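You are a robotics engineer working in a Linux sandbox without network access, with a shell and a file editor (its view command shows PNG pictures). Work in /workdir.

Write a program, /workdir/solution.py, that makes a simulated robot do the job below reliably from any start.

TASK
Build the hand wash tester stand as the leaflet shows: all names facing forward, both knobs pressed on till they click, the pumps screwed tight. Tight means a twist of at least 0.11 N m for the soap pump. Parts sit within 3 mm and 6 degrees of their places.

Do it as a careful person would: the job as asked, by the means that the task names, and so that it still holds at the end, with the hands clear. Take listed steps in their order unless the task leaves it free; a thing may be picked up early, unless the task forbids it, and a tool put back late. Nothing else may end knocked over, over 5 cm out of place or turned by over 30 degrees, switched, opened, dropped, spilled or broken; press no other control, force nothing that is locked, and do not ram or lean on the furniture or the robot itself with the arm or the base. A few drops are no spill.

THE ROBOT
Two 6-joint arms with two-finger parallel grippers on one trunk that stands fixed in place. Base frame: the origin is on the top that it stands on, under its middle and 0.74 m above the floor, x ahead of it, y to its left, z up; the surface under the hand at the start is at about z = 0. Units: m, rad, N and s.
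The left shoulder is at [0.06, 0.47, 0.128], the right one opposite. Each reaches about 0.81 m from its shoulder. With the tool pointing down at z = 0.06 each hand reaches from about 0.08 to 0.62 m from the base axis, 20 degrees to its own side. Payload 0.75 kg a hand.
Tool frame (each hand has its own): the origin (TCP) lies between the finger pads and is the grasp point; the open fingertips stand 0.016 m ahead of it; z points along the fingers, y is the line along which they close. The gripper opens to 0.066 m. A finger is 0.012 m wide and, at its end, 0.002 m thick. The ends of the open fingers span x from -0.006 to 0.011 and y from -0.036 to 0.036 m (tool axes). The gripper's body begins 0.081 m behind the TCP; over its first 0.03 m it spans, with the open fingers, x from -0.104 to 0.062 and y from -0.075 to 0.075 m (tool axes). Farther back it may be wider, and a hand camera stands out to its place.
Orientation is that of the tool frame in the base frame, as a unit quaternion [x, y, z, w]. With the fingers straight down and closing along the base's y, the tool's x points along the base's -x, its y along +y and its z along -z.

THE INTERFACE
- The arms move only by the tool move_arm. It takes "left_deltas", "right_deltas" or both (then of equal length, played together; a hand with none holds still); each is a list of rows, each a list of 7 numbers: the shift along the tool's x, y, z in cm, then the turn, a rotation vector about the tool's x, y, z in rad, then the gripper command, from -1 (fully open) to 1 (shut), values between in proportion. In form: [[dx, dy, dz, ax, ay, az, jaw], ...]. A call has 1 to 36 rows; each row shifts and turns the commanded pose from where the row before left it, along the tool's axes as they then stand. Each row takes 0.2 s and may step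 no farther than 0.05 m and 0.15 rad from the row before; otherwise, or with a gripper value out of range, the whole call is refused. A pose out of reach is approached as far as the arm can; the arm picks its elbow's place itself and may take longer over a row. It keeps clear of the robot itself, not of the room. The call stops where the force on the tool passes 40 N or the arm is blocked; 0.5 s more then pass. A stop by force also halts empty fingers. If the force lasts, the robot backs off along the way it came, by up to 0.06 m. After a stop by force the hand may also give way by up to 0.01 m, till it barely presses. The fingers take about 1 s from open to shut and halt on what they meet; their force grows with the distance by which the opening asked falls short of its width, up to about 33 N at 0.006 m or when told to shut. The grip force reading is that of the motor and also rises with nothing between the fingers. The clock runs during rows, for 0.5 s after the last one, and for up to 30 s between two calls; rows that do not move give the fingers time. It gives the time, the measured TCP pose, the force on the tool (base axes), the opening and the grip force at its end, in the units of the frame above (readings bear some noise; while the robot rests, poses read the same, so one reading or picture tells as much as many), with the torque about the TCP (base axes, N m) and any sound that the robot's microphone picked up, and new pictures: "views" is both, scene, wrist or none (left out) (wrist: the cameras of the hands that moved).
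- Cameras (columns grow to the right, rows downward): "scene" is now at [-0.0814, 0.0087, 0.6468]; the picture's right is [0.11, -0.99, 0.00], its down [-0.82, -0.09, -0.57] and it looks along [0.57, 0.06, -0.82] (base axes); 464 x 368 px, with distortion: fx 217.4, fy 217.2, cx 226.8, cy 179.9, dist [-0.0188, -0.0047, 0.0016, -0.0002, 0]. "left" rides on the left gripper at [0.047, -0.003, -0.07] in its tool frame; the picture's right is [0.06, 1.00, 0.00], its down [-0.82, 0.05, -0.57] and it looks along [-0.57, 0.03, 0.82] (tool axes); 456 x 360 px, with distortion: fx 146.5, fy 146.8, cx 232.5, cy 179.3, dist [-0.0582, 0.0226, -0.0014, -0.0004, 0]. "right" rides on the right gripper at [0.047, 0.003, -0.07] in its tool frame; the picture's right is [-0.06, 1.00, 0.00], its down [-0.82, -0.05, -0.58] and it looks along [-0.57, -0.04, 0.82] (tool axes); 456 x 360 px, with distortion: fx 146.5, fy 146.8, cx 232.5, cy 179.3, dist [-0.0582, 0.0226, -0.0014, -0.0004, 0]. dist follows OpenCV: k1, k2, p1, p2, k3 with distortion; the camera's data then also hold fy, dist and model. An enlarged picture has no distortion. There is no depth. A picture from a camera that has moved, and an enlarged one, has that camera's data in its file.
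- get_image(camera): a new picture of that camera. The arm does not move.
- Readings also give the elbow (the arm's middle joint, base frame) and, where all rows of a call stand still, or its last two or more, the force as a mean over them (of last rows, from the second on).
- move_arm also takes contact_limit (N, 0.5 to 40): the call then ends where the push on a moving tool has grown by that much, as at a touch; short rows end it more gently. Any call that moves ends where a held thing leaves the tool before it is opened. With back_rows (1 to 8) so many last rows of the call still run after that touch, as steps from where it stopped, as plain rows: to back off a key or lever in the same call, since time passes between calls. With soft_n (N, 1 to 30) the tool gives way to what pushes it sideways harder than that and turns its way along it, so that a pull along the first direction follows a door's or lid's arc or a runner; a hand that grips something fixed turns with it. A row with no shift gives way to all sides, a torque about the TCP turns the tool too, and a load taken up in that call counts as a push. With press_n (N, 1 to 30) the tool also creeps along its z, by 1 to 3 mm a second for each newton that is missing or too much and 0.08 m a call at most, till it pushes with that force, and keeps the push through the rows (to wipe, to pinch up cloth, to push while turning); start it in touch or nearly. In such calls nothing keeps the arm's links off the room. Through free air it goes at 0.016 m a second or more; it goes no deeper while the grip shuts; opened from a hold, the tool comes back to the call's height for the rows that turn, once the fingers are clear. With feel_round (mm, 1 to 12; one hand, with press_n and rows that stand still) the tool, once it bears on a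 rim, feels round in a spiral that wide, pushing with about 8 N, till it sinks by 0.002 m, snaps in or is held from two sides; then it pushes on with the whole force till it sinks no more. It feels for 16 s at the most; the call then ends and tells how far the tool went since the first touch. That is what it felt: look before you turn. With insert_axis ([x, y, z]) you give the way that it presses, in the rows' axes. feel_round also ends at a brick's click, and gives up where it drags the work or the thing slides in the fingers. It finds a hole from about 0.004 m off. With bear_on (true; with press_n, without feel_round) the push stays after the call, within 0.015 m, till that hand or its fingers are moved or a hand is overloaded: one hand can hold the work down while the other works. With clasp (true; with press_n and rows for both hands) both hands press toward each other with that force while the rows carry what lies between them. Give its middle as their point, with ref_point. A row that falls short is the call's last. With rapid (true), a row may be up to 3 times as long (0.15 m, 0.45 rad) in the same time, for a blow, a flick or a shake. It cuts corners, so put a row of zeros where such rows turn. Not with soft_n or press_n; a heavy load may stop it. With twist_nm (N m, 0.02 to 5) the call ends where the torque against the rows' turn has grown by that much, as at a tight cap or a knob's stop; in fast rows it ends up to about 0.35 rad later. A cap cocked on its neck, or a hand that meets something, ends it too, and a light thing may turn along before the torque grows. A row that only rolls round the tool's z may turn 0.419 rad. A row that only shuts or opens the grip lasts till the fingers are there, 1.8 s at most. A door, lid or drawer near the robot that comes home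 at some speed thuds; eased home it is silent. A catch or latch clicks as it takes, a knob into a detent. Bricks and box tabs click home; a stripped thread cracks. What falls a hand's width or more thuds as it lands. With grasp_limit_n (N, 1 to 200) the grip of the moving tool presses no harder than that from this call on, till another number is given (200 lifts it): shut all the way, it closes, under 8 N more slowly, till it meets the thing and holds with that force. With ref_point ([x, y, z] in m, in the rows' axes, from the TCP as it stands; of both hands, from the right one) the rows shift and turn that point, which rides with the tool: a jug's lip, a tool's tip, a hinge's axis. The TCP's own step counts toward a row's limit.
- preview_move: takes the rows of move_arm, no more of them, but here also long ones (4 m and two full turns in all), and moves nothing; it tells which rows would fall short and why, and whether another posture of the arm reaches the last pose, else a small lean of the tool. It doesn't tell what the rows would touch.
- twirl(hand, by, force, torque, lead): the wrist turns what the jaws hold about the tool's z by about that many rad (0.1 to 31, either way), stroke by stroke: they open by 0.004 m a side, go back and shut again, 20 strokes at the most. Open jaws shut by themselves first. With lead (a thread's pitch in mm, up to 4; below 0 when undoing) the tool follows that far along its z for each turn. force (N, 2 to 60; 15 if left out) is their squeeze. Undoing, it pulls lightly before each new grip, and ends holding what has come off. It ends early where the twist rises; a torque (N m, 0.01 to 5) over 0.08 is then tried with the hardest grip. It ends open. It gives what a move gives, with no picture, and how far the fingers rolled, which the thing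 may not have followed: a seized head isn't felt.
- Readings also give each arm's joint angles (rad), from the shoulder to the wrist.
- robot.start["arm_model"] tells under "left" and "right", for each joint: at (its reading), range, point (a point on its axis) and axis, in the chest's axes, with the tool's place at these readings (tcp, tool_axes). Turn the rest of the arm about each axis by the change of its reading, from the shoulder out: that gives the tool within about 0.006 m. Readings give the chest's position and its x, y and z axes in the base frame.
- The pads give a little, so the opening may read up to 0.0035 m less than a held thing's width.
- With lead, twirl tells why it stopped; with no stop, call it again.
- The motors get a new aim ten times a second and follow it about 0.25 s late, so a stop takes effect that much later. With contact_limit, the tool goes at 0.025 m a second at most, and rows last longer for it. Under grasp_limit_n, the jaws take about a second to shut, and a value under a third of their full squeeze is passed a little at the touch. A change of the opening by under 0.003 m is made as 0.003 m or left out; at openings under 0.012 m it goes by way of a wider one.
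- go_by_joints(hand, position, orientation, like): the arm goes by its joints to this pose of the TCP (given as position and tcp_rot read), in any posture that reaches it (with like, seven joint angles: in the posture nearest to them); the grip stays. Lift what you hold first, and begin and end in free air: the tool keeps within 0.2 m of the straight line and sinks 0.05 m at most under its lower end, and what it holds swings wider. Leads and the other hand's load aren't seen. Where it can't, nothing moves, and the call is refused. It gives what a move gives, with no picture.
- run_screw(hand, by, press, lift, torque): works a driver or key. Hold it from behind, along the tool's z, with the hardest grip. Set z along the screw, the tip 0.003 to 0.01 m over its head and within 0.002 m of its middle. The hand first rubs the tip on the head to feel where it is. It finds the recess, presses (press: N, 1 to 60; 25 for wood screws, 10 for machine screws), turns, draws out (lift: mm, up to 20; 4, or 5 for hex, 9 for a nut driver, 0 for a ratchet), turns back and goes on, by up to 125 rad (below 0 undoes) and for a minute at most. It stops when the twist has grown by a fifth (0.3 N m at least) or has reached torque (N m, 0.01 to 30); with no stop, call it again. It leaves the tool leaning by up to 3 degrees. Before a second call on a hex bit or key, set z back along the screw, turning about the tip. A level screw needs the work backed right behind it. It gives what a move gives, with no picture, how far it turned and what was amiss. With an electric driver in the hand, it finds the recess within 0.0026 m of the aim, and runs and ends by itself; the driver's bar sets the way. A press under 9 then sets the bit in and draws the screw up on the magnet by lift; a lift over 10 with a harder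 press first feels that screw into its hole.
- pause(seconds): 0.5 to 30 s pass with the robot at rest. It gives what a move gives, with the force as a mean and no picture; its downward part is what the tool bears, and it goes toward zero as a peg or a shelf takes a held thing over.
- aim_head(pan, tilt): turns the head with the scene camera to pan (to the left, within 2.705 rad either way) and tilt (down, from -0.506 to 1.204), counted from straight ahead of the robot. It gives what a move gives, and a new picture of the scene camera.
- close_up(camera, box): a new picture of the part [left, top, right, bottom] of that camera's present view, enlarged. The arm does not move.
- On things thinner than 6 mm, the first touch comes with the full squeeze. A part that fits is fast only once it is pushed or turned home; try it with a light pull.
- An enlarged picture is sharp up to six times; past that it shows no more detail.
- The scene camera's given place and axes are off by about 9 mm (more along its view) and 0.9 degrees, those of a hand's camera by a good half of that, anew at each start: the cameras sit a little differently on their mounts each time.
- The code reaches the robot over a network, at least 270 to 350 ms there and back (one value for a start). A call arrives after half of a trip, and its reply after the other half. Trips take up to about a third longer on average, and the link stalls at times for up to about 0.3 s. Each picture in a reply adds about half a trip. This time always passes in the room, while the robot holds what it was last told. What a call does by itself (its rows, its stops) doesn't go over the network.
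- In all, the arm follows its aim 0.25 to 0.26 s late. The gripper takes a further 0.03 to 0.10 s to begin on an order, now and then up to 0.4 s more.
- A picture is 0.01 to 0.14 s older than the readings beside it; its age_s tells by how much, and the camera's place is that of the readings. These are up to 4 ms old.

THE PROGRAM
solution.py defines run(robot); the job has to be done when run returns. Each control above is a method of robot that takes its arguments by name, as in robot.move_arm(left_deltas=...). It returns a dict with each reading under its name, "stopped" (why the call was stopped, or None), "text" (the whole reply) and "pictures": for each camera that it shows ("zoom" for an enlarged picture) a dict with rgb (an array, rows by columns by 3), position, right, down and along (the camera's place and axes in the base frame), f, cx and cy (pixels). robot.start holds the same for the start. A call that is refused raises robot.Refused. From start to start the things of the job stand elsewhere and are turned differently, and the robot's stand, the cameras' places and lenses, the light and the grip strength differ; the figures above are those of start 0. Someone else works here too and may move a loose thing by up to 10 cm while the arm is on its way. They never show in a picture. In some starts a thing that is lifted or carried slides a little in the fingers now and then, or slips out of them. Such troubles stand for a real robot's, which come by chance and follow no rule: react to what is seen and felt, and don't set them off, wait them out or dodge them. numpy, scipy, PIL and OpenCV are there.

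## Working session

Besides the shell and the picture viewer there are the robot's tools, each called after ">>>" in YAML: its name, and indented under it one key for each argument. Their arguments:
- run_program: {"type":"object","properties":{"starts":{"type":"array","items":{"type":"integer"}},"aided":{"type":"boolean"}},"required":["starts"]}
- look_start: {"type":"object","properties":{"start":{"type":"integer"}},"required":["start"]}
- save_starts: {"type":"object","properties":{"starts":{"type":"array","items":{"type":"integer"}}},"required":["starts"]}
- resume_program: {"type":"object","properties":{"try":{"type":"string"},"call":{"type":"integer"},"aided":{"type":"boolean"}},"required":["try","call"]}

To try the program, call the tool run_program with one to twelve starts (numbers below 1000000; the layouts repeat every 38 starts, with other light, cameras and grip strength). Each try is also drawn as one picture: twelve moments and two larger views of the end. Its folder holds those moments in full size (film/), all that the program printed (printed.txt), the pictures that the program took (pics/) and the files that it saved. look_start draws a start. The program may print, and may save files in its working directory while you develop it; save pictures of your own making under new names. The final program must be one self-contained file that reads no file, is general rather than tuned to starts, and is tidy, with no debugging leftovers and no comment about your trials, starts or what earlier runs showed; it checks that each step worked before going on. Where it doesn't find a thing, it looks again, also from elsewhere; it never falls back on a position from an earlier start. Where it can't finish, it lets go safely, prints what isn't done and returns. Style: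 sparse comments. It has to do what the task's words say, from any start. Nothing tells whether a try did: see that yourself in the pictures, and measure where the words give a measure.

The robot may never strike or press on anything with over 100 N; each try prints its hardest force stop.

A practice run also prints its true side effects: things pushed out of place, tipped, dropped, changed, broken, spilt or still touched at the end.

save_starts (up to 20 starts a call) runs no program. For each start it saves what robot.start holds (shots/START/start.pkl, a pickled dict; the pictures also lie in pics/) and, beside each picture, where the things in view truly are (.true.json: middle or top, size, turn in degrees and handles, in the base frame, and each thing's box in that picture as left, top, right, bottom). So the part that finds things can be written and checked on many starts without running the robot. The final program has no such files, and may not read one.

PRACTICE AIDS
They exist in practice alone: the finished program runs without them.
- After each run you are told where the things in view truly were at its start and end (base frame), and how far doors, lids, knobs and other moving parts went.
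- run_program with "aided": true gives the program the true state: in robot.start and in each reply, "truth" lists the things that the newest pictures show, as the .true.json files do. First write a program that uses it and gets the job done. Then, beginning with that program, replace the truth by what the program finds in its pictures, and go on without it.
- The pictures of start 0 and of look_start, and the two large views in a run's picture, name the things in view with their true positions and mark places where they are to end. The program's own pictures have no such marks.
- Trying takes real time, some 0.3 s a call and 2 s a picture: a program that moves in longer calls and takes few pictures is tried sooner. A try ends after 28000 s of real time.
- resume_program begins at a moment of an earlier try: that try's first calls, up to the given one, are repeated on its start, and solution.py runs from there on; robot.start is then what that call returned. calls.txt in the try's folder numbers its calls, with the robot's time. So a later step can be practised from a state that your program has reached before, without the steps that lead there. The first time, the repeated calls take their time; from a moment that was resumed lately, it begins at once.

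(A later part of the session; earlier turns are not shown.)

>>> run_program:
  starts: [76,77,78,79,80,82,83,85,87,88,91,92]
  aided: true

```text
start 76: the program ran to its end; ended at 2539 s after 954 calls; force stops 0; side effects: none; picture: runs/030_start76/film.png
truly, at the start (base frame, m): tester base middle [0.21, 0.047, 0.048], turned -39.0 degrees; pink tester bottle middle [0.321, 0.244, 0.047], turned 25.0 degrees; pink scent tile middle [0.396, 0.367, 0.015], turned -166.0 degrees; yellow tester bottle middle [0.581, 0.317, 0.047], turned -138.0 degrees; yellow scent tile middle [0.234, 0.342, 0.015], turned 30.0 degrees; green tester bottle middle [0.452, 0.2, 0.047], turned 164.0 degrees; green scent tile middle [0.134, 0.22, 0.015], turned 32.0 degrees; purple tester bottle middle [0.142, 0.334, 0.047], turned -85.0 degrees; purple scent tile middle [0.434, 0.419, 0.015], turned -169.0 degrees; locking bar middle [0.439, -0.004, 0.015], turned -89.0 degrees; soap pump middle [0.575, -0.312, 0.019], turned -131.0 degrees; soap pump middle [0.305, -0.21, 0.019], turned 129.0 degrees; soap pump middle [0.196, -0.242, 0.019], turned 21.0 degrees; soap pump middle [0.349, -0.301, 0.062], turned -19.0 degrees; locking knob middle [0.415, -0.392, 0.009], turned 114.0 degrees; locking knob middle [0.298, -0.38, 0.009], turned -149.0 degrees
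truly, at the end (base frame, m): tester base middle [0.209, 0.044, 0.048], turned -39.0 degrees; pink tester bottle middle [0.149, 0.113, 0.055], turned -39.0 degrees; pink scent tile middle [0.117, 0.073, 0.031], turned -39.0 degrees; yellow tester bottle middle [0.195, 0.076, 0.055], turned -39.0 degrees; yellow scent tile middle [0.17, 0.044, 0.034], turned -36.0 degrees; green tester bottle middle [0.242, 0.039, 0.055], turned -39.0 degrees; green scent tile middle [0.21, -0.002, 0.031], turned -39.0 degrees; purple tester bottle middle [0.289, 0.0, 0.055], turned -39.0 degrees; purple scent tile middle [0.258, -0.039, 0.031], turned -39.0 degrees; locking bar middle [0.219, 0.057, 0.082], turned -38.0 degrees; soap pump middle [0.145, 0.109, 0.077], turned -42.0 degrees; soap pump middle [0.192, 0.071, 0.077], turned -36.0 degrees; soap pump middle [0.238, 0.034, 0.077], turned -41.0 degrees; soap pump middle [0.286, -0.004, 0.077], turned -38.0 degrees; locking knob middle [0.325, -0.028, 0.096], turned 135.0 degrees; locking knob middle [0.358, -0.442, 0.009], turned -157.0 degrees
green bottle: test drop
green tile: test drop
green tile: the green tile slipped out of the fingers
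yellow tile: test drop
yellow tile: the yellow tile isn't where it was
yellow tile: the yellow tile isn't where it was
yellow tile: the yellow tile isn't where it was
yellow tile: the yellow tile isn't where it was
yellow tile: no hand can move the yellow tile
GIVEUP yellow tile
knob: test drop
knob: the knob isn't where it was
knob: the knob isn't where it was
knob: the knob isn't where it was
knob: the knob isn't where it was
knob: the knob isn't where it was
GIVEUP knob
pump: test drop
pump: test drop
pump: test drop
The stand is built.

start 77: the program ran to its end; ended at 2344 s after 875 calls; force stops 0; side effects: none; picture: runs/030_start77/film.png
truly, at the start (base frame, m): tester base middle [0.317, 0.016, 0.048], turned -87.0 degrees; pink tester bottle middle [0.466, 0.414, 0.047], turned -84.0 degrees; pink scent tile middle [0.052, 0.13, 0.015], turned 67.0 degrees; yellow tester bottle middle [0.203, 0.33, 0.047], turned -114.0 degrees; yellow scent tile middle [0.224, 0.246, 0.015], turned 79.0 degrees; green tester bottle middle [0.545, 0.322, 0.047], turned -157.0 degrees; green scent tile middle [0.087, 0.064, 0.015], turned -34.0 degrees; purple tester bottle middle [0.289, 0.235, 0.047], turned 165.0 degrees; purple scent tile middle [0.27, 0.401, 0.015], turned 68.0 degrees; locking bar middle [0.424, 0.015, 0.015], turned -88.0 degrees; soap pump middle [0.118, -0.04, 0.019], turned 124.0 degrees; soap pump middle [0.215, -0.311, 0.019], turned 134.0 degrees; soap pump middle [0.305, -0.273, 0.019], turned -57.0 degrees; soap pump middle [0.501, -0.339, 0.019], turned -29.0 degrees; locking knob middle [0.301, -0.37, 0.009], turned -61.0 degrees; locking knob middle [0.218, 0.012, 0.009], turned 152.0 degrees
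truly, at the end (base frame, m): tester base middle [0.315, 0.019, 0.048], turned -87.0 degrees; pink tester bottle middle [0.327, 0.109, 0.055], turned -87.0 degrees; pink scent tile middle [0.275, 0.107, 0.031], turned -88.0 degrees; yellow tester bottle middle [0.329, 0.049, 0.055], turned -87.0 degrees; yellow scent tile middle [0.279, 0.046, 0.031], turned -87.0 degrees; green tester bottle middle [0.332, -0.011, 0.055], turned -87.0 degrees; green scent tile middle [0.282, -0.013, 0.031], turned -87.0 degrees; purple tester bottle middle [0.336, -0.07, 0.055], turned -88.0 degrees; purple scent tile middle [0.285, -0.073, 0.031], turned -87.0 degrees; locking bar middle [0.331, 0.019, 0.082], turned 93.0 degrees; soap pump middle [0.321, 0.109, 0.077], turned -89.0 degrees; soap pump middle [0.33, -0.071, 0.077], turned -88.0 degrees; soap pump middle [0.324, 0.049, 0.077], turned -89.0 degrees; soap pump middle [0.327, -0.011, 0.077], turned -88.0 degrees; locking knob middle [0.301, -0.37, 0.009], turned -61.0 degrees; locking knob middle [0.324, 0.155, 0.096], turned 6.0 degrees
purple tile: test drop
green tile: test drop
bar: test drop
knob: the knob isn't where it was
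knob: the knob isn't where it was
knob: the knob isn't where it was
knob: the knob isn't where it was
knob: the knob isn't where it was
knob: the knob isn't where it was
GIVEUP knob
pump: test drop
pump: stopped in row 7 (left hand): the force on the tool changed by as much as was asked; the commanded pose now lies on the row's line, as far along as the tool got
pump: test drop
The stand is built.

start 78: the program ran to its end; ended at 683 s after 252 calls; force stops 0; side effects: none; picture: runs/030_start78/film.png
truly, at the start (base frame, m): tester base middle [0.303, -0.005, 0.048], turned -90.0 degrees; pink tester bottle middle [0.142, 0.061, 0.047], turned 80.0 degrees; pink scent tile middle [0.183, -0.005, 0.015], turned -11.0 degrees; yellow tester bottle middle [0.354, 0.258, 0.047], turned 158.0 degrees; yellow scent tile middle [0.398, 0.363, 0.015], turned 171.0 degrees; green tester bottle middle [0.629, 0.278, 0.047], turned 131.0 degrees; green scent tile middle [0.407, -0.083, 0.015], turned -90.0 degrees; purple tester bottle middle [0.201, 0.188, 0.047], turned -43.0 degrees; purple scent tile middle [0.42, 0.221, 0.015], turned 105.0 degrees; locking bar middle [0.464, 0.009, 0.015], turned -88.0 degrees; soap pump middle [0.453, -0.197, 0.019], turned 3.0 degrees; soap pump middle [0.132, -0.102, 0.019], turned 83.0 degrees; soap pump middle [0.273, -0.25, 0.019], turned -116.0 degrees; soap pump middle [0.133, -0.283, 0.019], turned 96.0 degrees; locking knob middle [0.22, -0.168, 0.009], turned 105.0 degrees; locking knob middle [0.34, -0.368, 0.009], turned -95.0 degrees
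truly, at the end (base frame, m): tester base middle [0.302, -0.005, 0.048], turned -90.0 degrees; pink tester bottle middle [0.135, 0.05, 0.021], turned 169.0 degrees; pink scent tile middle [0.183, -0.005, 0.015], turned -11.0 degrees; yellow tester bottle middle [0.319, 0.024, 0.055], turned -90.0 degrees; yellow scent tile middle [0.398, 0.363, 0.015], turned 171.0 degrees; green tester bottle middle [0.318, -0.035, 0.055], turned -91.0 degrees; green scent tile middle [0.407, -0.083, 0.015], turned -90.0 degrees; purple tester bottle middle [0.318, -0.095, 0.055], turned -90.0 degrees; purple scent tile middle [0.42, 0.221, 0.015], turned 105.0 degrees; locking bar middle [0.464, 0.009, 0.015], turned -88.0 degrees; soap pump middle [0.453, -0.197, 0.019], turned 3.0 degrees; soap pump middle [0.133, -0.102, 0.019], turned 82.0 degrees; soap pump middle [0.273, -0.25, 0.019], turned -116.0 degrees; soap pump middle [0.133, -0.283, 0.019], turned 96.0 degrees; locking knob middle [0.22, -0.168, 0.009], turned 105.0 degrees; locking knob middle [0.34, -0.368, 0.009], turned -95.0 degrees
pink bottle: stopped in row 8 (left hand): the held thing left the tool; the commanded pose is now the measured one
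pink bottle: test drop
pink bottle: no hand can move the pink bottle
pink bottle: no hand can move the pink bottle
pink bottle: no hand can move the pink bottle
pink bottle: no hand can move the pink bottle
GIVEUP pink bottle
Not done: bar, pink tile, yellow tile, green tile, purple tile, knob, knob, pump, pump, pump, pump, the last check

start 79: the program ran to its end; ended at 2017 s after 742 calls; force stops 0; side effects: none; picture: runs/030_start79/film.png
truly, at the start (base frame, m): tester base middle [0.325, 0.008, 0.048], turned -95.0 degrees; pink tester bottle middle [0.15, 0.099, 0.047], turned -78.0 degrees; pink scent tile middle [0.469, 0.32, 0.015], turned 16.0 degrees; yellow tester bottle middle [0.427, 0.207, 0.047], turned 176.0 degrees; yellow scent tile middle [0.552, 0.34, 0.015], turned 78.0 degrees; green tester bottle middle [0.125, 0.201, 0.047], turned 75.0 degrees; green scent tile middle [0.312, 0.195, 0.015], turned 179.0 degrees; purple tester bottle middle [0.25, 0.411, 0.047], turned 8.0 degrees; purple scent tile middle [0.334, 0.395, 0.015], turned -50.0 degrees; locking bar middle [0.457, -0.012, 0.015], turned -83.0 degrees; soap pump middle [0.258, -0.365, 0.019], turned 52.0 degrees; soap pump middle [0.193, -0.302, 0.019], turned -83.0 degrees; soap pump middle [0.195, -0.024, 0.019], turned 142.0 degrees; soap pump middle [0.455, -0.365, 0.019], turned 13.0 degrees; locking knob middle [0.275, -0.178, 0.009], turned -59.0 degrees; locking knob middle [0.221, -0.17, 0.009], turned 21.0 degrees
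truly, at the end (base frame, m): tester base middle [0.321, 0.01, 0.048], turned -95.0 degrees; pink tester bottle middle [0.344, 0.098, 0.055], turned -95.0 degrees; pink scent tile middle [0.294, 0.102, 0.031], turned -95.0 degrees; yellow tester bottle middle [0.339, 0.038, 0.055], turned -95.0 degrees; yellow scent tile middle [0.288, 0.042, 0.031], turned -95.0 degrees; green tester bottle middle [0.334, -0.022, 0.055], turned -95.0 degrees; green scent tile middle [0.283, -0.017, 0.031], turned -95.0 degrees; purple tester bottle middle [0.329, -0.081, 0.055], turned -95.0 degrees; purple scent tile middle [0.278, -0.077, 0.031], turned -95.0 degrees; locking bar middle [0.337, 0.008, 0.082], turned -95.0 degrees; soap pump middle [0.334, 0.039, 0.077], turned -97.0 degrees; soap pump middle [0.329, -0.02, 0.077], turned -114.0 degrees; soap pump middle [0.324, -0.081, 0.077], turned -96.0 degrees; soap pump middle [0.339, 0.099, 0.077], turned -96.0 degrees; locking knob middle [0.325, -0.127, 0.095], turned 131.0 degrees; locking knob middle [0.348, 0.144, 0.095], turned -87.0 degrees
pink tile: test drop
bar: test drop
knob: the knob isn't where it was
The stand is built.

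start 80: the program ran to its end; ended at 1941 s after 731 calls; force stops 0; side effects: none; picture: runs/030_start80/film.png
truly, at the start (base frame, m): tester base middle [0.319, 0.011, 0.048], turned -86.0 degrees; pink tester bottle middle [0.506, 0.274, 0.047], turned -123.0 degrees; pink scent tile middle [0.277, 0.234, 0.015], turned -164.0 degrees; yellow tester bottle middle [0.583, 0.388, 0.047], turned 126.0 degrees; yellow scent tile middle [0.134, 0.235, 0.015], turned -175.0 degrees; green tester bottle middle [0.358, 0.386, 0.047], turned -39.0 degrees; green scent tile middle [0.131, 0.134, 0.015], turned -101.0 degrees; purple tester bottle middle [0.395, 0.225, 0.047], turned -23.0 degrees; purple scent tile middle [0.115, 0.024, 0.015], turned 142.0 degrees; locking bar middle [0.447, -0.029, 0.015], turned -86.0 degrees; soap pump middle [0.453, -0.367, 0.019], turned 77.0 degrees; soap pump middle [0.217, -0.097, 0.019], turned -55.0 degrees; soap pump middle [0.229, -0.252, 0.019], turned -143.0 degrees; soap pump middle [0.385, -0.38, 0.019], turned -143.0 degrees; locking knob middle [0.202, 0.046, 0.009], turned 50.0 degrees; locking knob middle [0.189, -0.194, 0.009], turned 79.0 degrees
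truly, at the end (base frame, m): tester base middle [0.315, 0.01, 0.048], turned -87.0 degrees; pink tester bottle middle [0.327, 0.101, 0.055], turned -87.0 degrees; pink scent tile middle [0.276, 0.098, 0.031], turned -87.0 degrees; yellow tester bottle middle [0.329, 0.041, 0.055], turned -87.0 degrees; yellow scent tile middle [0.279, 0.038, 0.031], turned -87.0 degrees; green tester bottle middle [0.333, -0.019, 0.055], turned -87.0 degrees; green scent tile middle [0.282, -0.021, 0.031], turned -87.0 degrees; purple tester bottle middle [0.336, -0.079, 0.055], turned -87.0 degrees; purple scent tile middle [0.285, -0.081, 0.031], turned -87.0 degrees; locking bar middle [0.331, 0.01, 0.082], turned -87.0 degrees; soap pump middle [0.33, -0.079, 0.077], turned -89.0 degrees; soap pump middle [0.321, 0.101, 0.077], turned -92.0 degrees; soap pump middle [0.327, -0.02, 0.077], turned -86.0 degrees; soap pump middle [0.324, 0.04, 0.077], turned -87.0 degrees; locking knob middle [0.324, 0.147, 0.095], turned -151.0 degrees; locking knob middle [0.338, -0.125, 0.095], turned 119.0 degrees
knob: test drop
knob: test drop
pump: test drop
The stand is built.

start 82: the program ran to its end; ended at 1260 s after 464 calls; force stops 0; side effects: none; picture: runs/030_start82/film.png
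truly, at the start (base frame, m): tester base middle [0.324, -0.025, 0.048], turned -95.0 degrees; pink tester bottle middle [0.193, 0.285, 0.047], turned -134.0 degrees; pink scent tile middle [0.115, 0.037, 0.015], turned -166.0 degrees; yellow tester bottle middle [0.261, 0.323, 0.047], turned 177.0 degrees; yellow scent tile middle [0.041, 0.163, 0.015], turned -91.0 degrees; green tester bottle middle [0.309, 0.215, 0.047], turned 9.0 degrees; green scent tile middle [0.449, 0.269, 0.015], turned 137.0 degrees; purple tester bottle middle [0.353, 0.289, 0.047], turned -154.0 degrees; purple scent tile middle [0.411, 0.377, 0.015], turned -126.0 degrees; locking bar middle [0.446, -0.023, 0.015], turned -98.0 degrees; soap pump middle [0.224, 0.037, 0.019], turned -46.0 degrees; soap pump middle [0.466, -0.254, 0.019], turned 114.0 degrees; soap pump middle [0.215, -0.272, 0.019], turned -98.0 degrees; soap pump middle [0.321, -0.29, 0.019], turned -58.0 degrees; locking knob middle [0.483, -0.413, 0.009], turned 104.0 degrees; locking knob middle [0.145, -0.024, 0.009], turned -171.0 degrees
truly, at the end (base frame, m): tester base middle [0.324, -0.025, 0.048], turned -95.0 degrees; pink tester bottle middle [0.349, 0.063, 0.055], turned -95.0 degrees; pink scent tile middle [0.298, 0.067, 0.031], turned -96.0 degrees; yellow tester bottle middle [0.343, 0.003, 0.055], turned -95.0 degrees; yellow scent tile middle [0.292, 0.008, 0.031], turned -96.0 degrees; green tester bottle middle [0.337, -0.057, 0.055], turned -95.0 degrees; green scent tile middle [0.287, -0.052, 0.031], turned -95.0 degrees; purple tester bottle middle [0.332, -0.117, 0.055], turned -95.0 degrees; purple scent tile middle [0.281, -0.111, 0.031], turned -95.0 degrees; locking bar middle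 [0.381, -0.099, 0.046], turned -103.0 degrees; soap pump middle [0.224, 0.037, 0.019], turned -46.0 degrees; soap pump middle [0.466, -0.254, 0.019], turned 114.0 degrees; soap pump middle [0.215, -0.272, 0.019], turned -98.0 degrees; soap pump middle [0.321, -0.29, 0.019], turned -58.0 degrees; locking knob middle [0.483, -0.413, 0.009], turned 104.0 degrees; locking knob middle [0.145, -0.024, 0.009], turned -171.0 degrees
green bottle: test drop
pink bottle: test drop
purple tile: test drop
bar: the bar has slid in the fingers
bar: test drop
bar: no hand can move the bar
bar: no hand can move the bar
bar: no hand can move the bar
bar: no hand can move the bar
GIVEUP bar
Not done: knob, knob, pump, pump, pump, pump, the last check

start 83: the program ran to its end; ended at 1997 s after 769 calls; force stops 0; side effects: none; picture: runs/030_start83/film.png
truly, at the start (base frame, m): tester base middle [0.31, 0.041, 0.048], turned -93.0 degrees; pink tester bottle middle [0.09, 0.251, 0.047], turned -42.0 degrees; pink scent tile middle [0.223, 0.404, 0.015], turned -110.0 degrees; yellow tester bottle middle [0.343, 0.274, 0.047], turned -128.0 degrees; yellow scent tile middle [0.302, 0.426, 0.015], turned 25.0 degrees; green tester bottle middle [0.596, 0.323, 0.047], turned 80.0 degrees; green scent tile middle [0.477, 0.306, 0.015], turned 16.0 degrees; purple tester bottle middle [0.438, 0.219, 0.047], turned 78.0 degrees; purple scent tile middle [0.145, 0.091, 0.015], turned -53.0 degrees; locking bar middle [0.435, -0.01, 0.015], turned -88.0 degrees; soap pump middle [0.278, -0.421, 0.019], turned 51.0 degrees; soap pump middle [0.317, -0.195, 0.014], turned 112.0 degrees; soap pump middle [0.145, -0.254, 0.019], turned -60.0 degrees;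 soap pump middle [0.464, -0.371, 0.019], turned 73.0 degrees; locking knob middle [0.617, -0.249, 0.009], turned -77.0 degrees; locking knob middle [0.153, -0.086, 0.009], turned -17.0 degrees
truly, at the end (base frame, m): tester base middle [0.308, 0.04, 0.048], turned -94.0 degrees; pink tester bottle middle [0.329, 0.129, 0.055], turned -94.0 degrees; pink scent tile middle [0.279, 0.132, 0.031], turned -94.0 degrees; yellow tester bottle middle [0.325, 0.069, 0.055], turned -94.0 degrees; yellow scent tile middle [0.275, 0.072, 0.031], turned -93.0 degrees; green tester bottle middle [0.322, 0.009, 0.055], turned -94.0 degrees; green scent tile middle [0.271, 0.012, 0.031], turned -94.0 degrees; purple tester bottle middle [0.318, -0.051, 0.055], turned -94.0 degrees; purple scent tile middle [0.268, -0.048, 0.031], turned -94.0 degrees; locking bar middle [0.323, 0.039, 0.082], turned -94.0 degrees; soap pump middle [0.32, 0.07, 0.077], turned -95.0 degrees; soap pump middle [0.316, 0.009, 0.077], turned -93.0 degrees; soap pump middle [0.312, -0.05, 0.077], turned -99.0 degrees; soap pump middle [0.324, 0.129, 0.077], turned -95.0 degrees; locking knob middle [0.315, -0.097, 0.095], turned 115.0 degrees; locking knob middle [0.332, 0.175, 0.095], turned -117.0 degrees
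purple bottle: test drop
green bottle: test drop
bar: test drop
pump: the pump needs another grasp
pump: test drop
The stand is built.

start 85: the program ran to its end; ended at 2132 s after 813 calls; force stops 0; side effects: none; picture: runs/030_start85/film.png
truly, at the start (base frame, m): tester base middle [0.241, 0.015, 0.048], turned 175.0 degrees; pink tester bottle middle [0.506, 0.394, 0.047], turned -93.0 degrees; pink scent tile middle [0.246, 0.355, 0.015], turned 159.0 degrees; yellow tester bottle middle [0.359, 0.204, 0.047], turned -15.0 degrees; yellow scent tile middle [0.523, 0.264, 0.015], turned 40.0 degrees; green tester bottle middle [0.284, 0.218, 0.047], turned -94.0 degrees; green scent tile middle [0.176, 0.15, 0.015], turned 1.0 degrees; purple tester bottle middle [0.158, 0.355, 0.047], turned -55.0 degrees; purple scent tile middle [0.265, 0.119, 0.015], turned 75.0 degrees; locking bar middle [0.453, 0.002, 0.015], turned -91.0 degrees; soap pump middle [0.153, -0.274, 0.019], turned 80.0 degrees; soap pump middle [0.47, -0.198, 0.019], turned 107.0 degrees; soap pump middle [0.215, -0.126, 0.019], turned -51.0 degrees; soap pump middle [0.519, -0.294, 0.019], turned 45.0 degrees; locking knob middle [0.265, -0.084, 0.009], turned 125.0 degrees; locking knob middle [0.105, -0.132, 0.009], turned 12.0 degrees
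truly, at the end (base frame, m): tester base middle [0.241, 0.013, 0.048], turned 175.0 degrees; pink tester bottle middle [0.329, -0.011, 0.055], turned 174.0 degrees; pink scent tile middle [0.334, 0.04, 0.031], turned 175.0 degrees; yellow tester bottle middle [0.269, -0.006, 0.055], turned 175.0 degrees; yellow scent tile middle [0.274, 0.045, 0.031], turned 175.0 degrees; green tester bottle middle [0.21, -0.001, 0.055], turned 175.0 degrees; green scent tile middle [0.214, 0.049, 0.031], turned 175.0 degrees; purple tester bottle middle [0.15, 0.004, 0.055], turned 175.0 degrees; purple scent tile middle [0.154, 0.054, 0.031], turned 175.0 degrees; locking bar middle [0.239, -0.004, 0.082], turned -5.0 degrees; soap pump middle [0.33, -0.005, 0.077], turned 175.0 degrees; soap pump middle [0.21, 0.004, 0.077], turned 173.0 degrees; soap pump middle [0.27, -0.001, 0.077], turned 176.0 degrees; soap pump middle [0.15, 0.01, 0.077], turned 176.0 degrees; locking knob middle [0.375, -0.014, 0.095], turned 118.0 degrees; locking knob middle [0.104, 0.008, 0.095], turned 97.0 degrees
purple bottle: test drop
pink tile: test drop
bar: test drop
pump: test drop
pump: test drop
The stand is built.

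start 87: the program ran to its end; ended at 197 s after 109 calls; force stops 0; side effects: none; picture: runs/030_start87/film.png
truly, at the start (base frame, m): tester base middle [0.325, -0.007, 0.048], turned -93.0 degrees; pink tester bottle middle [0.536, 0.299, 0.047], turned 50.0 degrees; pink scent tile middle [0.23, 0.0, 0.015], turned -167.0 degrees; yellow tester bottle middle [0.392, 0.211, 0.047], turned -173.0 degrees; yellow scent tile middle [0.206, 0.215, 0.015], turned 90.0 degrees; green tester bottle middle [0.269, 0.196, 0.047], turned 33.0 degrees; green scent tile middle [0.436, 0.323, 0.015], turned -130.0 degrees; purple tester bottle middle [0.483, 0.395, 0.047], turned -62.0 degrees; purple scent tile middle [0.1, 0.241, 0.015], turned -121.0 degrees; locking bar middle [0.437, -0.005, 0.015], turned -90.0 degrees; soap pump middle [0.486, -0.239, 0.019], turned -81.0 degrees; soap pump middle [0.276, -0.311, 0.019], turned 126.0 degrees; soap pump middle [0.12, -0.022, 0.019], turned 75.0 degrees; soap pump middle [0.194, -0.269, 0.019], turned 123.0 degrees; locking knob middle [0.224, 0.12, 0.009], turned 51.0 degrees; locking knob middle [0.456, -0.362, 0.009], turned -41.0 degrees
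truly, at the end (base frame, m): tester base middle [0.325, -0.007, 0.048], turned -93.0 degrees; pink tester bottle middle [0.536, 0.299, 0.047], turned 50.0 degrees; pink scent tile middle [0.23, 0.0, 0.015], turned -167.0 degrees; yellow tester bottle middle [0.392, 0.211, 0.047], turned -173.0 degrees; yellow scent tile middle [0.206, 0.215, 0.015], turned 90.0 degrees; green tester bottle middle [0.269, 0.196, 0.047], turned 33.0 degrees; green scent tile middle [0.436, 0.323, 0.015], turned -130.0 degrees; purple tester bottle middle [0.483, 0.395, 0.047], turned -62.0 degrees; purple scent tile middle [0.1, 0.241, 0.015], turned -121.0 degrees; locking bar middle [0.437, -0.005, 0.015], turned -90.0 degrees; soap pump middle [0.486, -0.239, 0.019], turned -81.0 degrees; soap pump middle [0.276, -0.311, 0.019], turned 126.0 degrees; soap pump middle [0.12, -0.022, 0.019], turned 75.0 degrees; soap pump middle [0.194, -0.269, 0.019], turned 123.0 degrees; locking knob middle [0.224, 0.12, 0.009], turned 51.0 degrees; locking knob middle [0.456, -0.362, 0.009], turned -41.0 degrees
base: the base is nowhere to be seen
base: the base is nowhere to be seen
base: the base is nowhere to be seen
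base: the base is nowhere to be seen
base: the base is nowhere to be seen
base: the base is nowhere to be seen
base: the base is nowhere to be seen
base: the base is nowhere to be seen
base: the base is nowhere to be seen
base: the base is nowhere to be seen
base: the base is nowhere to be seen
base: the base is nowhere to be seen
base: the base is nowhere to be seen
base: the base is nowhere to be seen
base: the base is nowhere to be seen
Not done: bar, pink bottle, yellow bottle, green bottle, purple bottle, pink tile, yellow tile, green tile, purple tile, knob, knob, pump, pump, pump, pump, the last check

start 88: the program ran to its end; ended at 2118 s after 779 calls; force stops 0; side effects: none; picture: runs/030_start88/film.png
truly, at the start (base frame, m): tester base middle [0.264, 0.02, 0.048], turned -90.0 degrees; pink tester bottle middle [0.081, 0.335, 0.047], turned -139.0 degrees; pink scent tile middle [0.29, 0.22, 0.015], turned -28.0 degrees; yellow tester bottle middle [0.417, 0.279, 0.047], turned 178.0 degrees; yellow scent tile middle [0.106, 0.026, 0.015], turned -26.0 degrees; green tester bottle middle [0.537, 0.294, 0.047], turned -76.0 degrees; green scent tile middle [0.361, 0.093, 0.015], turned 145.0 degrees; purple tester bottle middle [0.218, 0.299, 0.047], turned -161.0 degrees; purple scent tile middle [0.382, 0.029, 0.015], turned 118.0 degrees; locking bar middle [0.443, -0.014, 0.015], turned -93.0 degrees; soap pump middle [0.365, -0.127, 0.019], turned -102.0 degrees; soap pump middle [0.268, -0.376, 0.019], turned 57.0 degrees; soap pump middle [0.392, -0.383, 0.019], turned -53.0 degrees; soap pump middle [0.136, -0.186, 0.019], turned 164.0 degrees; locking knob middle [0.298, -0.313, 0.009], turned -88.0 degrees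; locking knob middle [0.376, -0.043, 0.009], turned -109.0 degrees
truly, at the end (base frame, m): tester base middle [0.259, 0.023, 0.048], turned -90.0 degrees; pink tester bottle middle [0.275, 0.114, 0.055], turned -91.0 degrees; pink scent tile middle [0.224, 0.113, 0.031], turned -90.0 degrees; yellow tester bottle middle [0.275, 0.053, 0.055], turned -91.0 degrees; yellow scent tile middle [0.224, 0.054, 0.031], turned -89.0 degrees; green tester bottle middle [0.276, -0.007, 0.055], turned -90.0 degrees; green scent tile middle [0.225, -0.007, 0.031], turned -90.0 degrees; purple tester bottle middle [0.276, -0.066, 0.055], turned -90.0 degrees; purple scent tile middle [0.225, -0.067, 0.031], turned -90.0 degrees; locking bar middle [0.275, 0.023, 0.082], turned -90.0 degrees; soap pump middle [0.27, 0.053, 0.077], turned -88.0 degrees; soap pump middle [0.269, 0.114, 0.077], turned -91.0 degrees; soap pump middle [0.27, -0.066, 0.077], turned -89.0 degrees; soap pump middle [0.27, -0.007, 0.077], turned -91.0 degrees; locking knob middle [0.275, 0.159, 0.095], turned 17.0 degrees; locking knob middle [0.276, -0.113, 0.095], turned -64.0 degrees
green tile: test drop
pump: test drop
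pump: the pump needs another grasp
pump: the pump needs another grasp
The stand is built.

start 91: the program ran to its end; ended at 1794 s after 685 calls; force stops 0; side effects: none; picture: runs/030_start91/film.png
truly, at the start (base frame, m): tester base middle [0.317, 0.013, 0.048], turned -89.0 degrees; pink tester bottle middle [0.308, 0.261, 0.047], turned -119.0 degrees; pink scent tile middle [0.411, 0.191, 0.015], turned 105.0 degrees; yellow tester bottle middle [0.281, 0.38, 0.047], turned -82.0 degrees; yellow scent tile middle [0.072, 0.246, 0.015], turned 116.0 degrees; green tester bottle middle [0.423, 0.322, 0.047], turned -1.0 degrees; green scent tile middle [0.149, 0.167, 0.015], turned 163.0 degrees; purple tester bottle middle [0.139, 0.031, 0.047], turned -121.0 degrees; purple scent tile middle [0.216, 0.103, 0.015], turned 114.0 degrees; locking bar middle [0.424, 0.001, 0.015], turned -87.0 degrees; soap pump middle [0.277, -0.374, 0.019], turned 59.0 degrees; soap pump middle [0.116, -0.16, 0.019], turned -34.0 degrees; soap pump middle [0.549, -0.346, 0.019], turned -94.0 degrees; soap pump middle [0.121, -0.28, 0.019], turned 20.0 degrees; locking knob middle [0.224, 0.011, 0.009], turned 138.0 degrees; locking knob middle [0.282, -0.288, 0.009], turned 71.0 degrees
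truly, at the end (base frame, m): tester base middle [0.313, 0.011, 0.048], turned -91.0 degrees; pink tester bottle middle [0.329, 0.101, 0.055], turned -92.0 degrees; pink scent tile middle [0.279, 0.101, 0.031], turned -91.0 degrees; yellow tester bottle middle [0.329, 0.041, 0.055], turned -91.0 degrees; yellow scent tile middle [0.278, 0.041, 0.031], turned -91.0 degrees; green tester bottle middle [0.328, -0.019, 0.055], turned -91.0 degrees; green scent tile middle [0.277, -0.019, 0.031], turned -90.0 degrees; purple tester bottle middle [0.328, -0.08, 0.055], turned -91.0 degrees; purple scent tile middle [0.277, -0.079, 0.031], turned -91.0 degrees; locking bar middle [0.329, 0.011, 0.082], turned -91.0 degrees; soap pump middle [0.322, -0.079, 0.077], turned -91.0 degrees; soap pump middle [0.323, 0.041, 0.077], turned -93.0 degrees; soap pump middle [0.324, 0.101, 0.077], turned -92.0 degrees; soap pump middle [0.323, -0.019, 0.077], turned -93.0 degrees; locking knob middle [0.33, 0.147, 0.095], turned 137.0 degrees; locking knob middle [0.327, -0.125, 0.095], turned 8.0 degrees
yellow tile: test drop
The stand is built.

start 92: the program ran to its end; ended at 206 s after 109 calls; force stops 0; side effects: none; picture: runs/030_start92/film.png
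truly, at the start (base frame, m): tester base middle [0.306, 0.042, 0.048], turned -95.0 degrees; pink tester bottle middle [0.168, 0.334, 0.047], turned 89.0 degrees; pink scent tile middle [0.217, 0.126, 0.015], turned -81.0 degrees; yellow tester bottle middle [0.242, 0.333, 0.047], turned -158.0 degrees; yellow scent tile middle [0.309, 0.384, 0.015], turned 101.0 degrees; green tester bottle middle [0.42, 0.361, 0.047], turned 177.0 degrees; green scent tile middle [0.363, 0.267, 0.015], turned -165.0 degrees; purple tester bottle middle [0.448, 0.217, 0.047], turned 128.0 degrees; purple scent tile middle [0.109, 0.131, 0.015], turned -93.0 degrees; locking bar middle [0.431, -0.024, 0.015], turned -86.0 degrees; soap pump middle [0.116, -0.037, 0.019], turned 14.0 degrees; soap pump middle [0.19, -0.326, 0.019], turned 120.0 degrees; soap pump middle [0.335, -0.199, 0.061], turned 44.0 degrees; soap pump middle [0.523, -0.279, 0.019], turned -72.0 degrees; locking knob middle [0.161, -0.2, 0.009], turned -177.0 degrees; locking knob middle [0.271, -0.299, 0.009], turned 87.0 degrees
truly, at the end (base frame, m): tester base middle [0.306, 0.042, 0.048], turned -95.0 degrees; pink tester bottle middle [0.168, 0.334, 0.047], turned 89.0 degrees; pink scent tile middle [0.217, 0.126, 0.015], turned -81.0 degrees; yellow tester bottle middle [0.242, 0.333, 0.047], turned -158.0 degrees; yellow scent tile middle [0.309, 0.384, 0.015], turned 101.0 degrees; green tester bottle middle [0.42, 0.361, 0.047], turned 177.0 degrees; green scent tile middle [0.363, 0.267, 0.015], turned -165.0 degrees; purple tester bottle middle [0.448, 0.217, 0.047], turned 128.0 degrees; purple scent tile middle [0.109, 0.131, 0.015], turned -93.0 degrees; locking bar middle [0.431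, -0.024, 0.015], turned -86.0 degrees; soap pump middle [0.116, -0.037, 0.019], turned 14.0 degrees; soap pump middle [0.19, -0.326, 0.019], turned 120.0 degrees; soap pump middle [0.335, -0.199, 0.061], turned 44.0 degrees; soap pump middle [0.523, -0.279, 0.019], turned -72.0 degrees; locking knob middle [0.161, -0.2, 0.009], turned -177.0 degrees; locking knob middle [0.271, -0.299, 0.009], turned 87.0 degrees
base: the base is nowhere to be seen
base: the base is nowhere to be seen
base: the base is nowhere to be seen
base: the base is nowhere to be seen
base: the base is nowhere to be seen
base: the base is nowhere to be seen
base: the base is nowhere to be seen
base: the base is nowhere to be seen
base: the base is nowhere to be seen
base: the base is nowhere to be seen
base: the base is nowhere to be seen
base: the base is nowhere to be seen
base: the base is nowhere to be seen
base: the base is nowhere to be seen
base: the base is nowhere to be seen
Not done: bar, pink bottle, yellow bottle, green bottle, purple bottle, pink tile, yellow tile, green tile, purple tile, knob, knob, pump, pump, pump, pump, the last check
```

```bash
cd /workdir; tools/dbg.sh 030_start87 | head -20; tools/dbg.sh 030_start92 | head -12; ls runs/030_start87/pics | head -20; cat tools/fits.py; cat tools/dbg.sh; cat tools/cp.py
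```

```text
6#1 leaflet 0.538 [540.1 -37.9 0. ]
7#2 base 0.749 304 [-6.3 -13.9 -0.7 -0.0 -0.2 1.7]
7#3 base 0.469 188 [3.7 8.6 0.0 0.0 -0.0 -1.3]
7#4 base 0.748 303 [1.3 45.1 -0.7 0.1 -0.2 -6.3]
7#5 base 0.611 247 [-2.6 31.2 -0.5 0.1 -0.1 -2.4]
7#6 base 0.396 160 [-2.9 -16.8 -0.6 -0.0 -0.1 1.6]
7#7 base 0.432 175 [-1.2 -40.7 0.4 -0.1 0.0 5.3]
7#8 base 0.762 308 [-5.2 -69.7 -0.2 -0.2 -0.1 9.3]
7#9 base 0.358 145 [1.3 22.1 -0.2 0.0 -0.0 -2.6]
8#10 base 0.3 149 [-1.7 -6.9 -8.4 -0.1 -1.4 0.8]
9#11 base 0.387 156 [-0.8 -0. -8.6 -0.2 -1.5 -0.0]
9 FAILED base the base is nowhere to be seen
13#12 leaflet 0.544 [540.1 -37.8 0. ]
14#13 base 0.746 303 [-6.3 -14.0 -0.7 -0.0 -0.2 1.8 ]
14#14 base 0.469 188 [4.7 3.4 0.1 0.0 -0.0 -0.6]
14#15 base 0.748 303 [1.3 45.1 -0.7 0.1 -0.2 -6.3]
14#16 base 0.624 252 [-2.5 31.2 -0.5 0.1 -0.1 -2.4]
14#17 base 0.394 159 [-2.9 -16.6 -0.6 -0.0 -0.1 1.6]
14#18 base 0.4 174 [1.6 -40.7 0.5 -0.1 0.0 5.3]
14#19 base 0.775 313 [-5.2 -71.2 -0.2 -0.2 -0.1 9.5]
6#1 leaflet 0.462 [460.7 4.2 0. ]
7#2 base 0.725 293 [-5.3 9.4 -1.0 0.0 -0.2 -1.1]
7#3 base 0.467 189 [-6.2 10.0 -0.6 0.0 -0.1 -1.1]
7#4 base 0.329 133 [1.0 9.3 -0.3 0.0 -0.1 -1.1]
7#5 base 0.589 238 [-6.4 -2.9 -1.2 0.0 -0.2 -1.0]
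7#6 base 0.439 177 [-5.2 11.9 -0.4 0.0 -0.1 -1.1]
7#7 base 0.732 295 [-1.6 -50.4 -0.7 -0.1 -0.2 6.8]
7#8 base 0.432 175 [-7.9 29.5 -0.9 0.0 -0.1 -4.1]
7#9 base 0.284 115 [14.3 -45.6 0.9 -0.1 0.0 5.5]
8#10 base 0.342 138 [-0.6 -3.6 -6.3 0.2 -1.0 0.5]
9#11 base 0.3 125 [-0.6 0.8 -7.7 0.2 -1.2 0.1]
9 FAILED base the base is nowhere to be seen
000_left.json
000_left.png
000_right.json
000_right.png
000_scene.json
000_scene.png
006_scene.json
006_scene.png
007_scene.json
007_scene.png
008_scene.json
008_scene.png
009_zoom.json
009_zoom.png
011_zoom.json
011_zoom.png
014_scene.json
014_scene.png
015_scene.json
015_scene.png
# fits.py run cols  start:n,n  start:n ...
import sys,cv2,numpy as np
sys.path.insert(0,'/workdir/tools')
from common import grid,save
ims=[]
for a in sys.argv[3:]:
    s,ns=a.split(':')
    for n in ns.split(','): ims.append(cv2.imread('/workdir/runs/%03d_start%s/fits/%03d.jpg'%(int(sys.argv[1]),s,int(n)))[...,::-1])
save(grid(ims,int(sys.argv[2])))
#!/bin/sh
# dbg.sh run_start [from-call] [to-call]
awk -v a=${2:-0} -v b=${3:-99999} '{n=substr($1,2)+0} n>=a && n<=b' /workdir/runs/$1/debug.txt | sed -E 's/(base.*\]) \[.*\]$/\1/; s/ +/ /g; s/\[ /[/g; s/([0-9]\.[0-9])[0-9]([] ])/\1\2/g; s/^\[([0-9]+) [0-9]+s\]/\1/' | cut -c1-220
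# offline: room from a checkpoint, views from pics
exec(open('/workdir/tools/dev.py').read())
import os,json; os.makedirs('/tmp/w',exist_ok=True); os.chdir('/tmp/w'); exec(open('/workdir/exp/debug.py').read())
class Dummy:
    start=pickle.load(open('/workdir/shots/4/start.pkl','rb')); Refused=KeyError
    def pause(**k): return Dummy.start
def room_at(run,call): return restore(Dummy,run,call)
def pic(run,name):
    f='/workdir/runs/%s/pics/%s'%(run,name); d=json.load(open(f+'.json')); d['rgb']=cv2.imread(f+'.png')[...,::-1]; return View(d)
def logged(run,n,shape):
    d=pickle.load(open('/workdir/runs/%s/fits/%03d.pkl'%(run,n),'rb')); v=View(dict(d['raw'],rgb=cv2.imdecode(d['raw']['rgb'],1))); v.pose=d['pose']; v.tool=d['tool']; v.fingers=[(Solid(c),p) for c,p in d['fingers']]
    g=Guess(np.eye(4)); g.__dict__.update(d['guess']); s=Sight(v,shape,d['tone'],g,screens=[(Solid(c),p) for c,p in d['screens']]); s.truth=d['truth']; s.a=d['a']; return s
```

```bash
cd /workdir; python tools/fits.py 30 3 87:8,10,11 92:7,10,11; cat tools/dev.py tools/common.py
```

```text
# loads src/*.py into this namespace, plus drawing helpers
import glob, pickle, sys, time
for _f in sorted(glob.glob('/workdir/src/*.py')): exec(compile(open(_f).read(),_f,'exec'))
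sys.path.insert(0,'/workdir/tools')
from common import load, save, grid, tpose, gam, up, lg
np.set_printoptions(precision=2,suppress=True,linewidth=200)
U6=np.array([MM]*3+[DEG]*3)
def views(L,tag):
    out=[]
    for n,k,r in L:
        if k.get('tag')==tag:
            v=View(list(r['pictures'].values())[0]); v.k=k; v.truth=r.get('truth'); out.append(v)
    return out
def draw(sights,s=2,crop=False):
    im=up((np.clip(sights[0].view.rgb/2,0,1)**0.7*255).astype(np.uint8),s)
    for si in sights:
        if not hasattr(si,'points') or not len(si.points): continue
        uv=si.pixels(si.points); good=getattr(si,'good',np.ones(len(uv),bool))
        if len(good)!=len(uv): good=np.ones(len(uv),bool)
        for p,g in zip(uv,good): cv2.circle(im,tuple(int(x) for x in np.clip(((p+.5)*s-.5)*16,-1e5,1e5)),16,(0,255,0) if g else (255,0,0),-1,cv2.LINE_AA,4)
    return im
def geometry_step(sights,make,p,lens=True):
    """one Gauss-Newton step on shape parameters (dict), poses marginalised"""
    keys=list(p); shapes=[make({**p,k:p[k]+0.02}) for k in keys]; s0=make(p)
    n=len(keys)+4; H=np.eye(n)*1e-2; b=np.zeros(n); rms=[]
    if not lens: H[-4:-1,-4:-1]*=1e9
    for s in sights:
        uv=s.pixels(s.points); m=s.misses(uv); J=[]
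        eye=carry(inv(s.thing.pose),s.camera.pose[:3,3])
        if not len(m): continue
        d=unit(s.points-s0.points[s.index])
        for sh in shapes:
            P=s.points+sh.points[s.index]-s0.points[s.index]+d*(sh.radius-s0.radius)[s.index,None]
            J.append((s.misses(s.pixels(P))-m)/0.02)
        z=s.view.focal[0]/146.5
        J+= [s.normal[:,0]*z,s.normal[:,1]*z,np.sum((uv-s.view.centre)*s.normal,1)*0.01,s.outline*1.0]
        J=np.array(J); K=np.vstack([(s.misses(s.varied(s.points,g,g.u+1e-3*np.eye(6)))-m)/1e-3 for g in (s.thing,s.camera)])
        w=s.weight/(1+(m/np.maximum(0.7,0.3*s.scale))**2)**2*4
        A=(K*w)@K.T+np.eye(12)*0.2; C=(J*w)@K.T
        H+=(J*w)@J.T-C@inv(A)@C.T; b+=J@(w*m)-C@inv(A)@(K@(w*m)); rms.append(np.sqrt(np.sum(w*m*m)/w.sum()))
    d=-np.linalg.solve(H,b); sd=np.sqrt(np.diag(inv(H)))
    print('rms %.3f'%np.mean(rms),' '.join('%s=%.2f(%.2f)'%(k,p[k]+d[i],sd[i]) for i,k in enumerate(keys)),'cx,cy,f%,bloom',d[-4:],sd[-4:])
    return {k:p[k]+d[i] for i,k in enumerate(keys)}
import numpy as np, pickle, cv2, glob, sys
from scipy.spatial.transform import Rotation as Rot
from PIL import Image
np.set_printoptions(precision=4,suppress=True,linewidth=180)
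def rx(a): return Rot.from_rotvec([a,0,0]).as_matrix()
def ry(a): return Rot.from_rotvec([0,a,0]).as_matrix()
def rz(a): return Rot.from_rotvec([0,0,a]).as_matrix()
def T(R,p):
    M=np.eye(4); M[:3,:3]=R; M[:3,3]=p; return M
def ap(M,P): return np.asarray(P)@M[:3,:3].T+M[:3,3]
def ex(v): return T(Rot.from_rotvec(v[3:6]).as_matrix(),v[:3])
def lg(M): return np.r_[M[:3,3],Rot.from_matrix(M[:3,:3]).as_rotvec()]
inv=np.linalg.inv
class Cam:
    def __init__(s,c):
        s.rgb=c['rgb']; s.f=c['f']; s.fy=c.get('fy',c['f']); s.cx=c['cx']; s.cy=c['cy']; s.dist=np.array(c.get('dist',[0]*5),float)
        R=np.array([c['right'],c['down'],c['along']]).T
        s.pose=T(Rot.from_matrix(R).as_matrix(),c['position'])
    def proj(s,P,pose=None):
        Q=ap(inv(s.pose if pose is None else pose),P); x=Q[...,0]/Q[...,2]; y=Q[...,1]/Q[...,2]
        k1,k2,p1,p2,k3=s.dist; r=x*x+y*y; k=1+k1*r+k2*r*r
        return np.stack([s.cx+s.f*(x*k+2*p1*x*y+p2*(r+2*x*x)),s.cy+s.fy*(y*k+p1*(r+2*y*y)+2*p2*x*y)],-1)
def load(n,st="*"):
    d=glob.glob(f'/workdir/runs/{n:03d}_start{st}')[0]
    return pickle.load(open(d+'/log.pkl','rb'))
def ortho(cam,M,xr,yr,z,res=0.00025,pose=None):
    X,Y=np.meshgrid(np.arange(xr[0],xr[1],res),np.arange(yr[1],yr[0],-res))
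    uv=cam.proj(ap(M,np.stack([X,Y,X*0+z],-1)),pose).astype(np.float32)
    return cv2.remap(cam.rgb,uv[...,0],uv[...,1],cv2.INTER_CUBIC)
def save(im,n='a'): Image.fromarray(np.ascontiguousarray(im)).save(f'/workdir/view/{n}.png')
def grid(ims,cols):
    h=max(i.shape[0] for i in ims); w=max(i.shape[1] for i in ims); rows=(len(ims)+cols-1)//cols
    M=np.zeros((rows*h,min(cols,len(ims))*w,3),np.uint8)
    for k,i in enumerate(ims): M[k//cols*h:k//cols*h+i.shape[0],k%cols*w:k%cols*w+i.shape[1]]=i
    return M
def pics(L,tag):
    out=[]
    for n,k,r in L:
        if k.get('tag')==tag:
            c=Cam(list(r['pictures'].values())[0]); c.k=k; c.truth=r.get('truth'); out.append(c)
    return out
def ruled(im,xr,yr,res,step=0.02):
    im=im.copy()
    for x in np.arange(np.ceil(xr[0]/step)*step,xr[1]-1e-9,step):
        u=int(round((x-xr[0])/res)); im[::6,min(u,im.shape[1]-1)]=(255,0,0); cv2.putText(im,'%d'%round(x*1000),(u,12),0,0.4,(255,255,0))
    for y in np.arange(np.ceil(yr[0]/step+1e-6)*step,yr[1],step):
        v=int(round((yr[1]-y)/res)); im[min(v,im.shape[0]-1),::6]=(255,0,0); cv2.putText(im,'%d'%round(y*1000),(0,v),0,0.4,(255,255,0))
    return im
def tpose(truth,name,i=0):
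    t=[t for t in truth if t['name']==name][i]
    return T(rz(np.radians(t['yaw'])),[*t['centre'][:2],t['foot_top_z'][0]])
gam=lambda im:(255*(im/255.)**0.6).astype(np.uint8)
up=lambda im,s=2:cv2.resize(im,None,fx=s,fy=s,interpolation=cv2.INTER_CUBIC)
```

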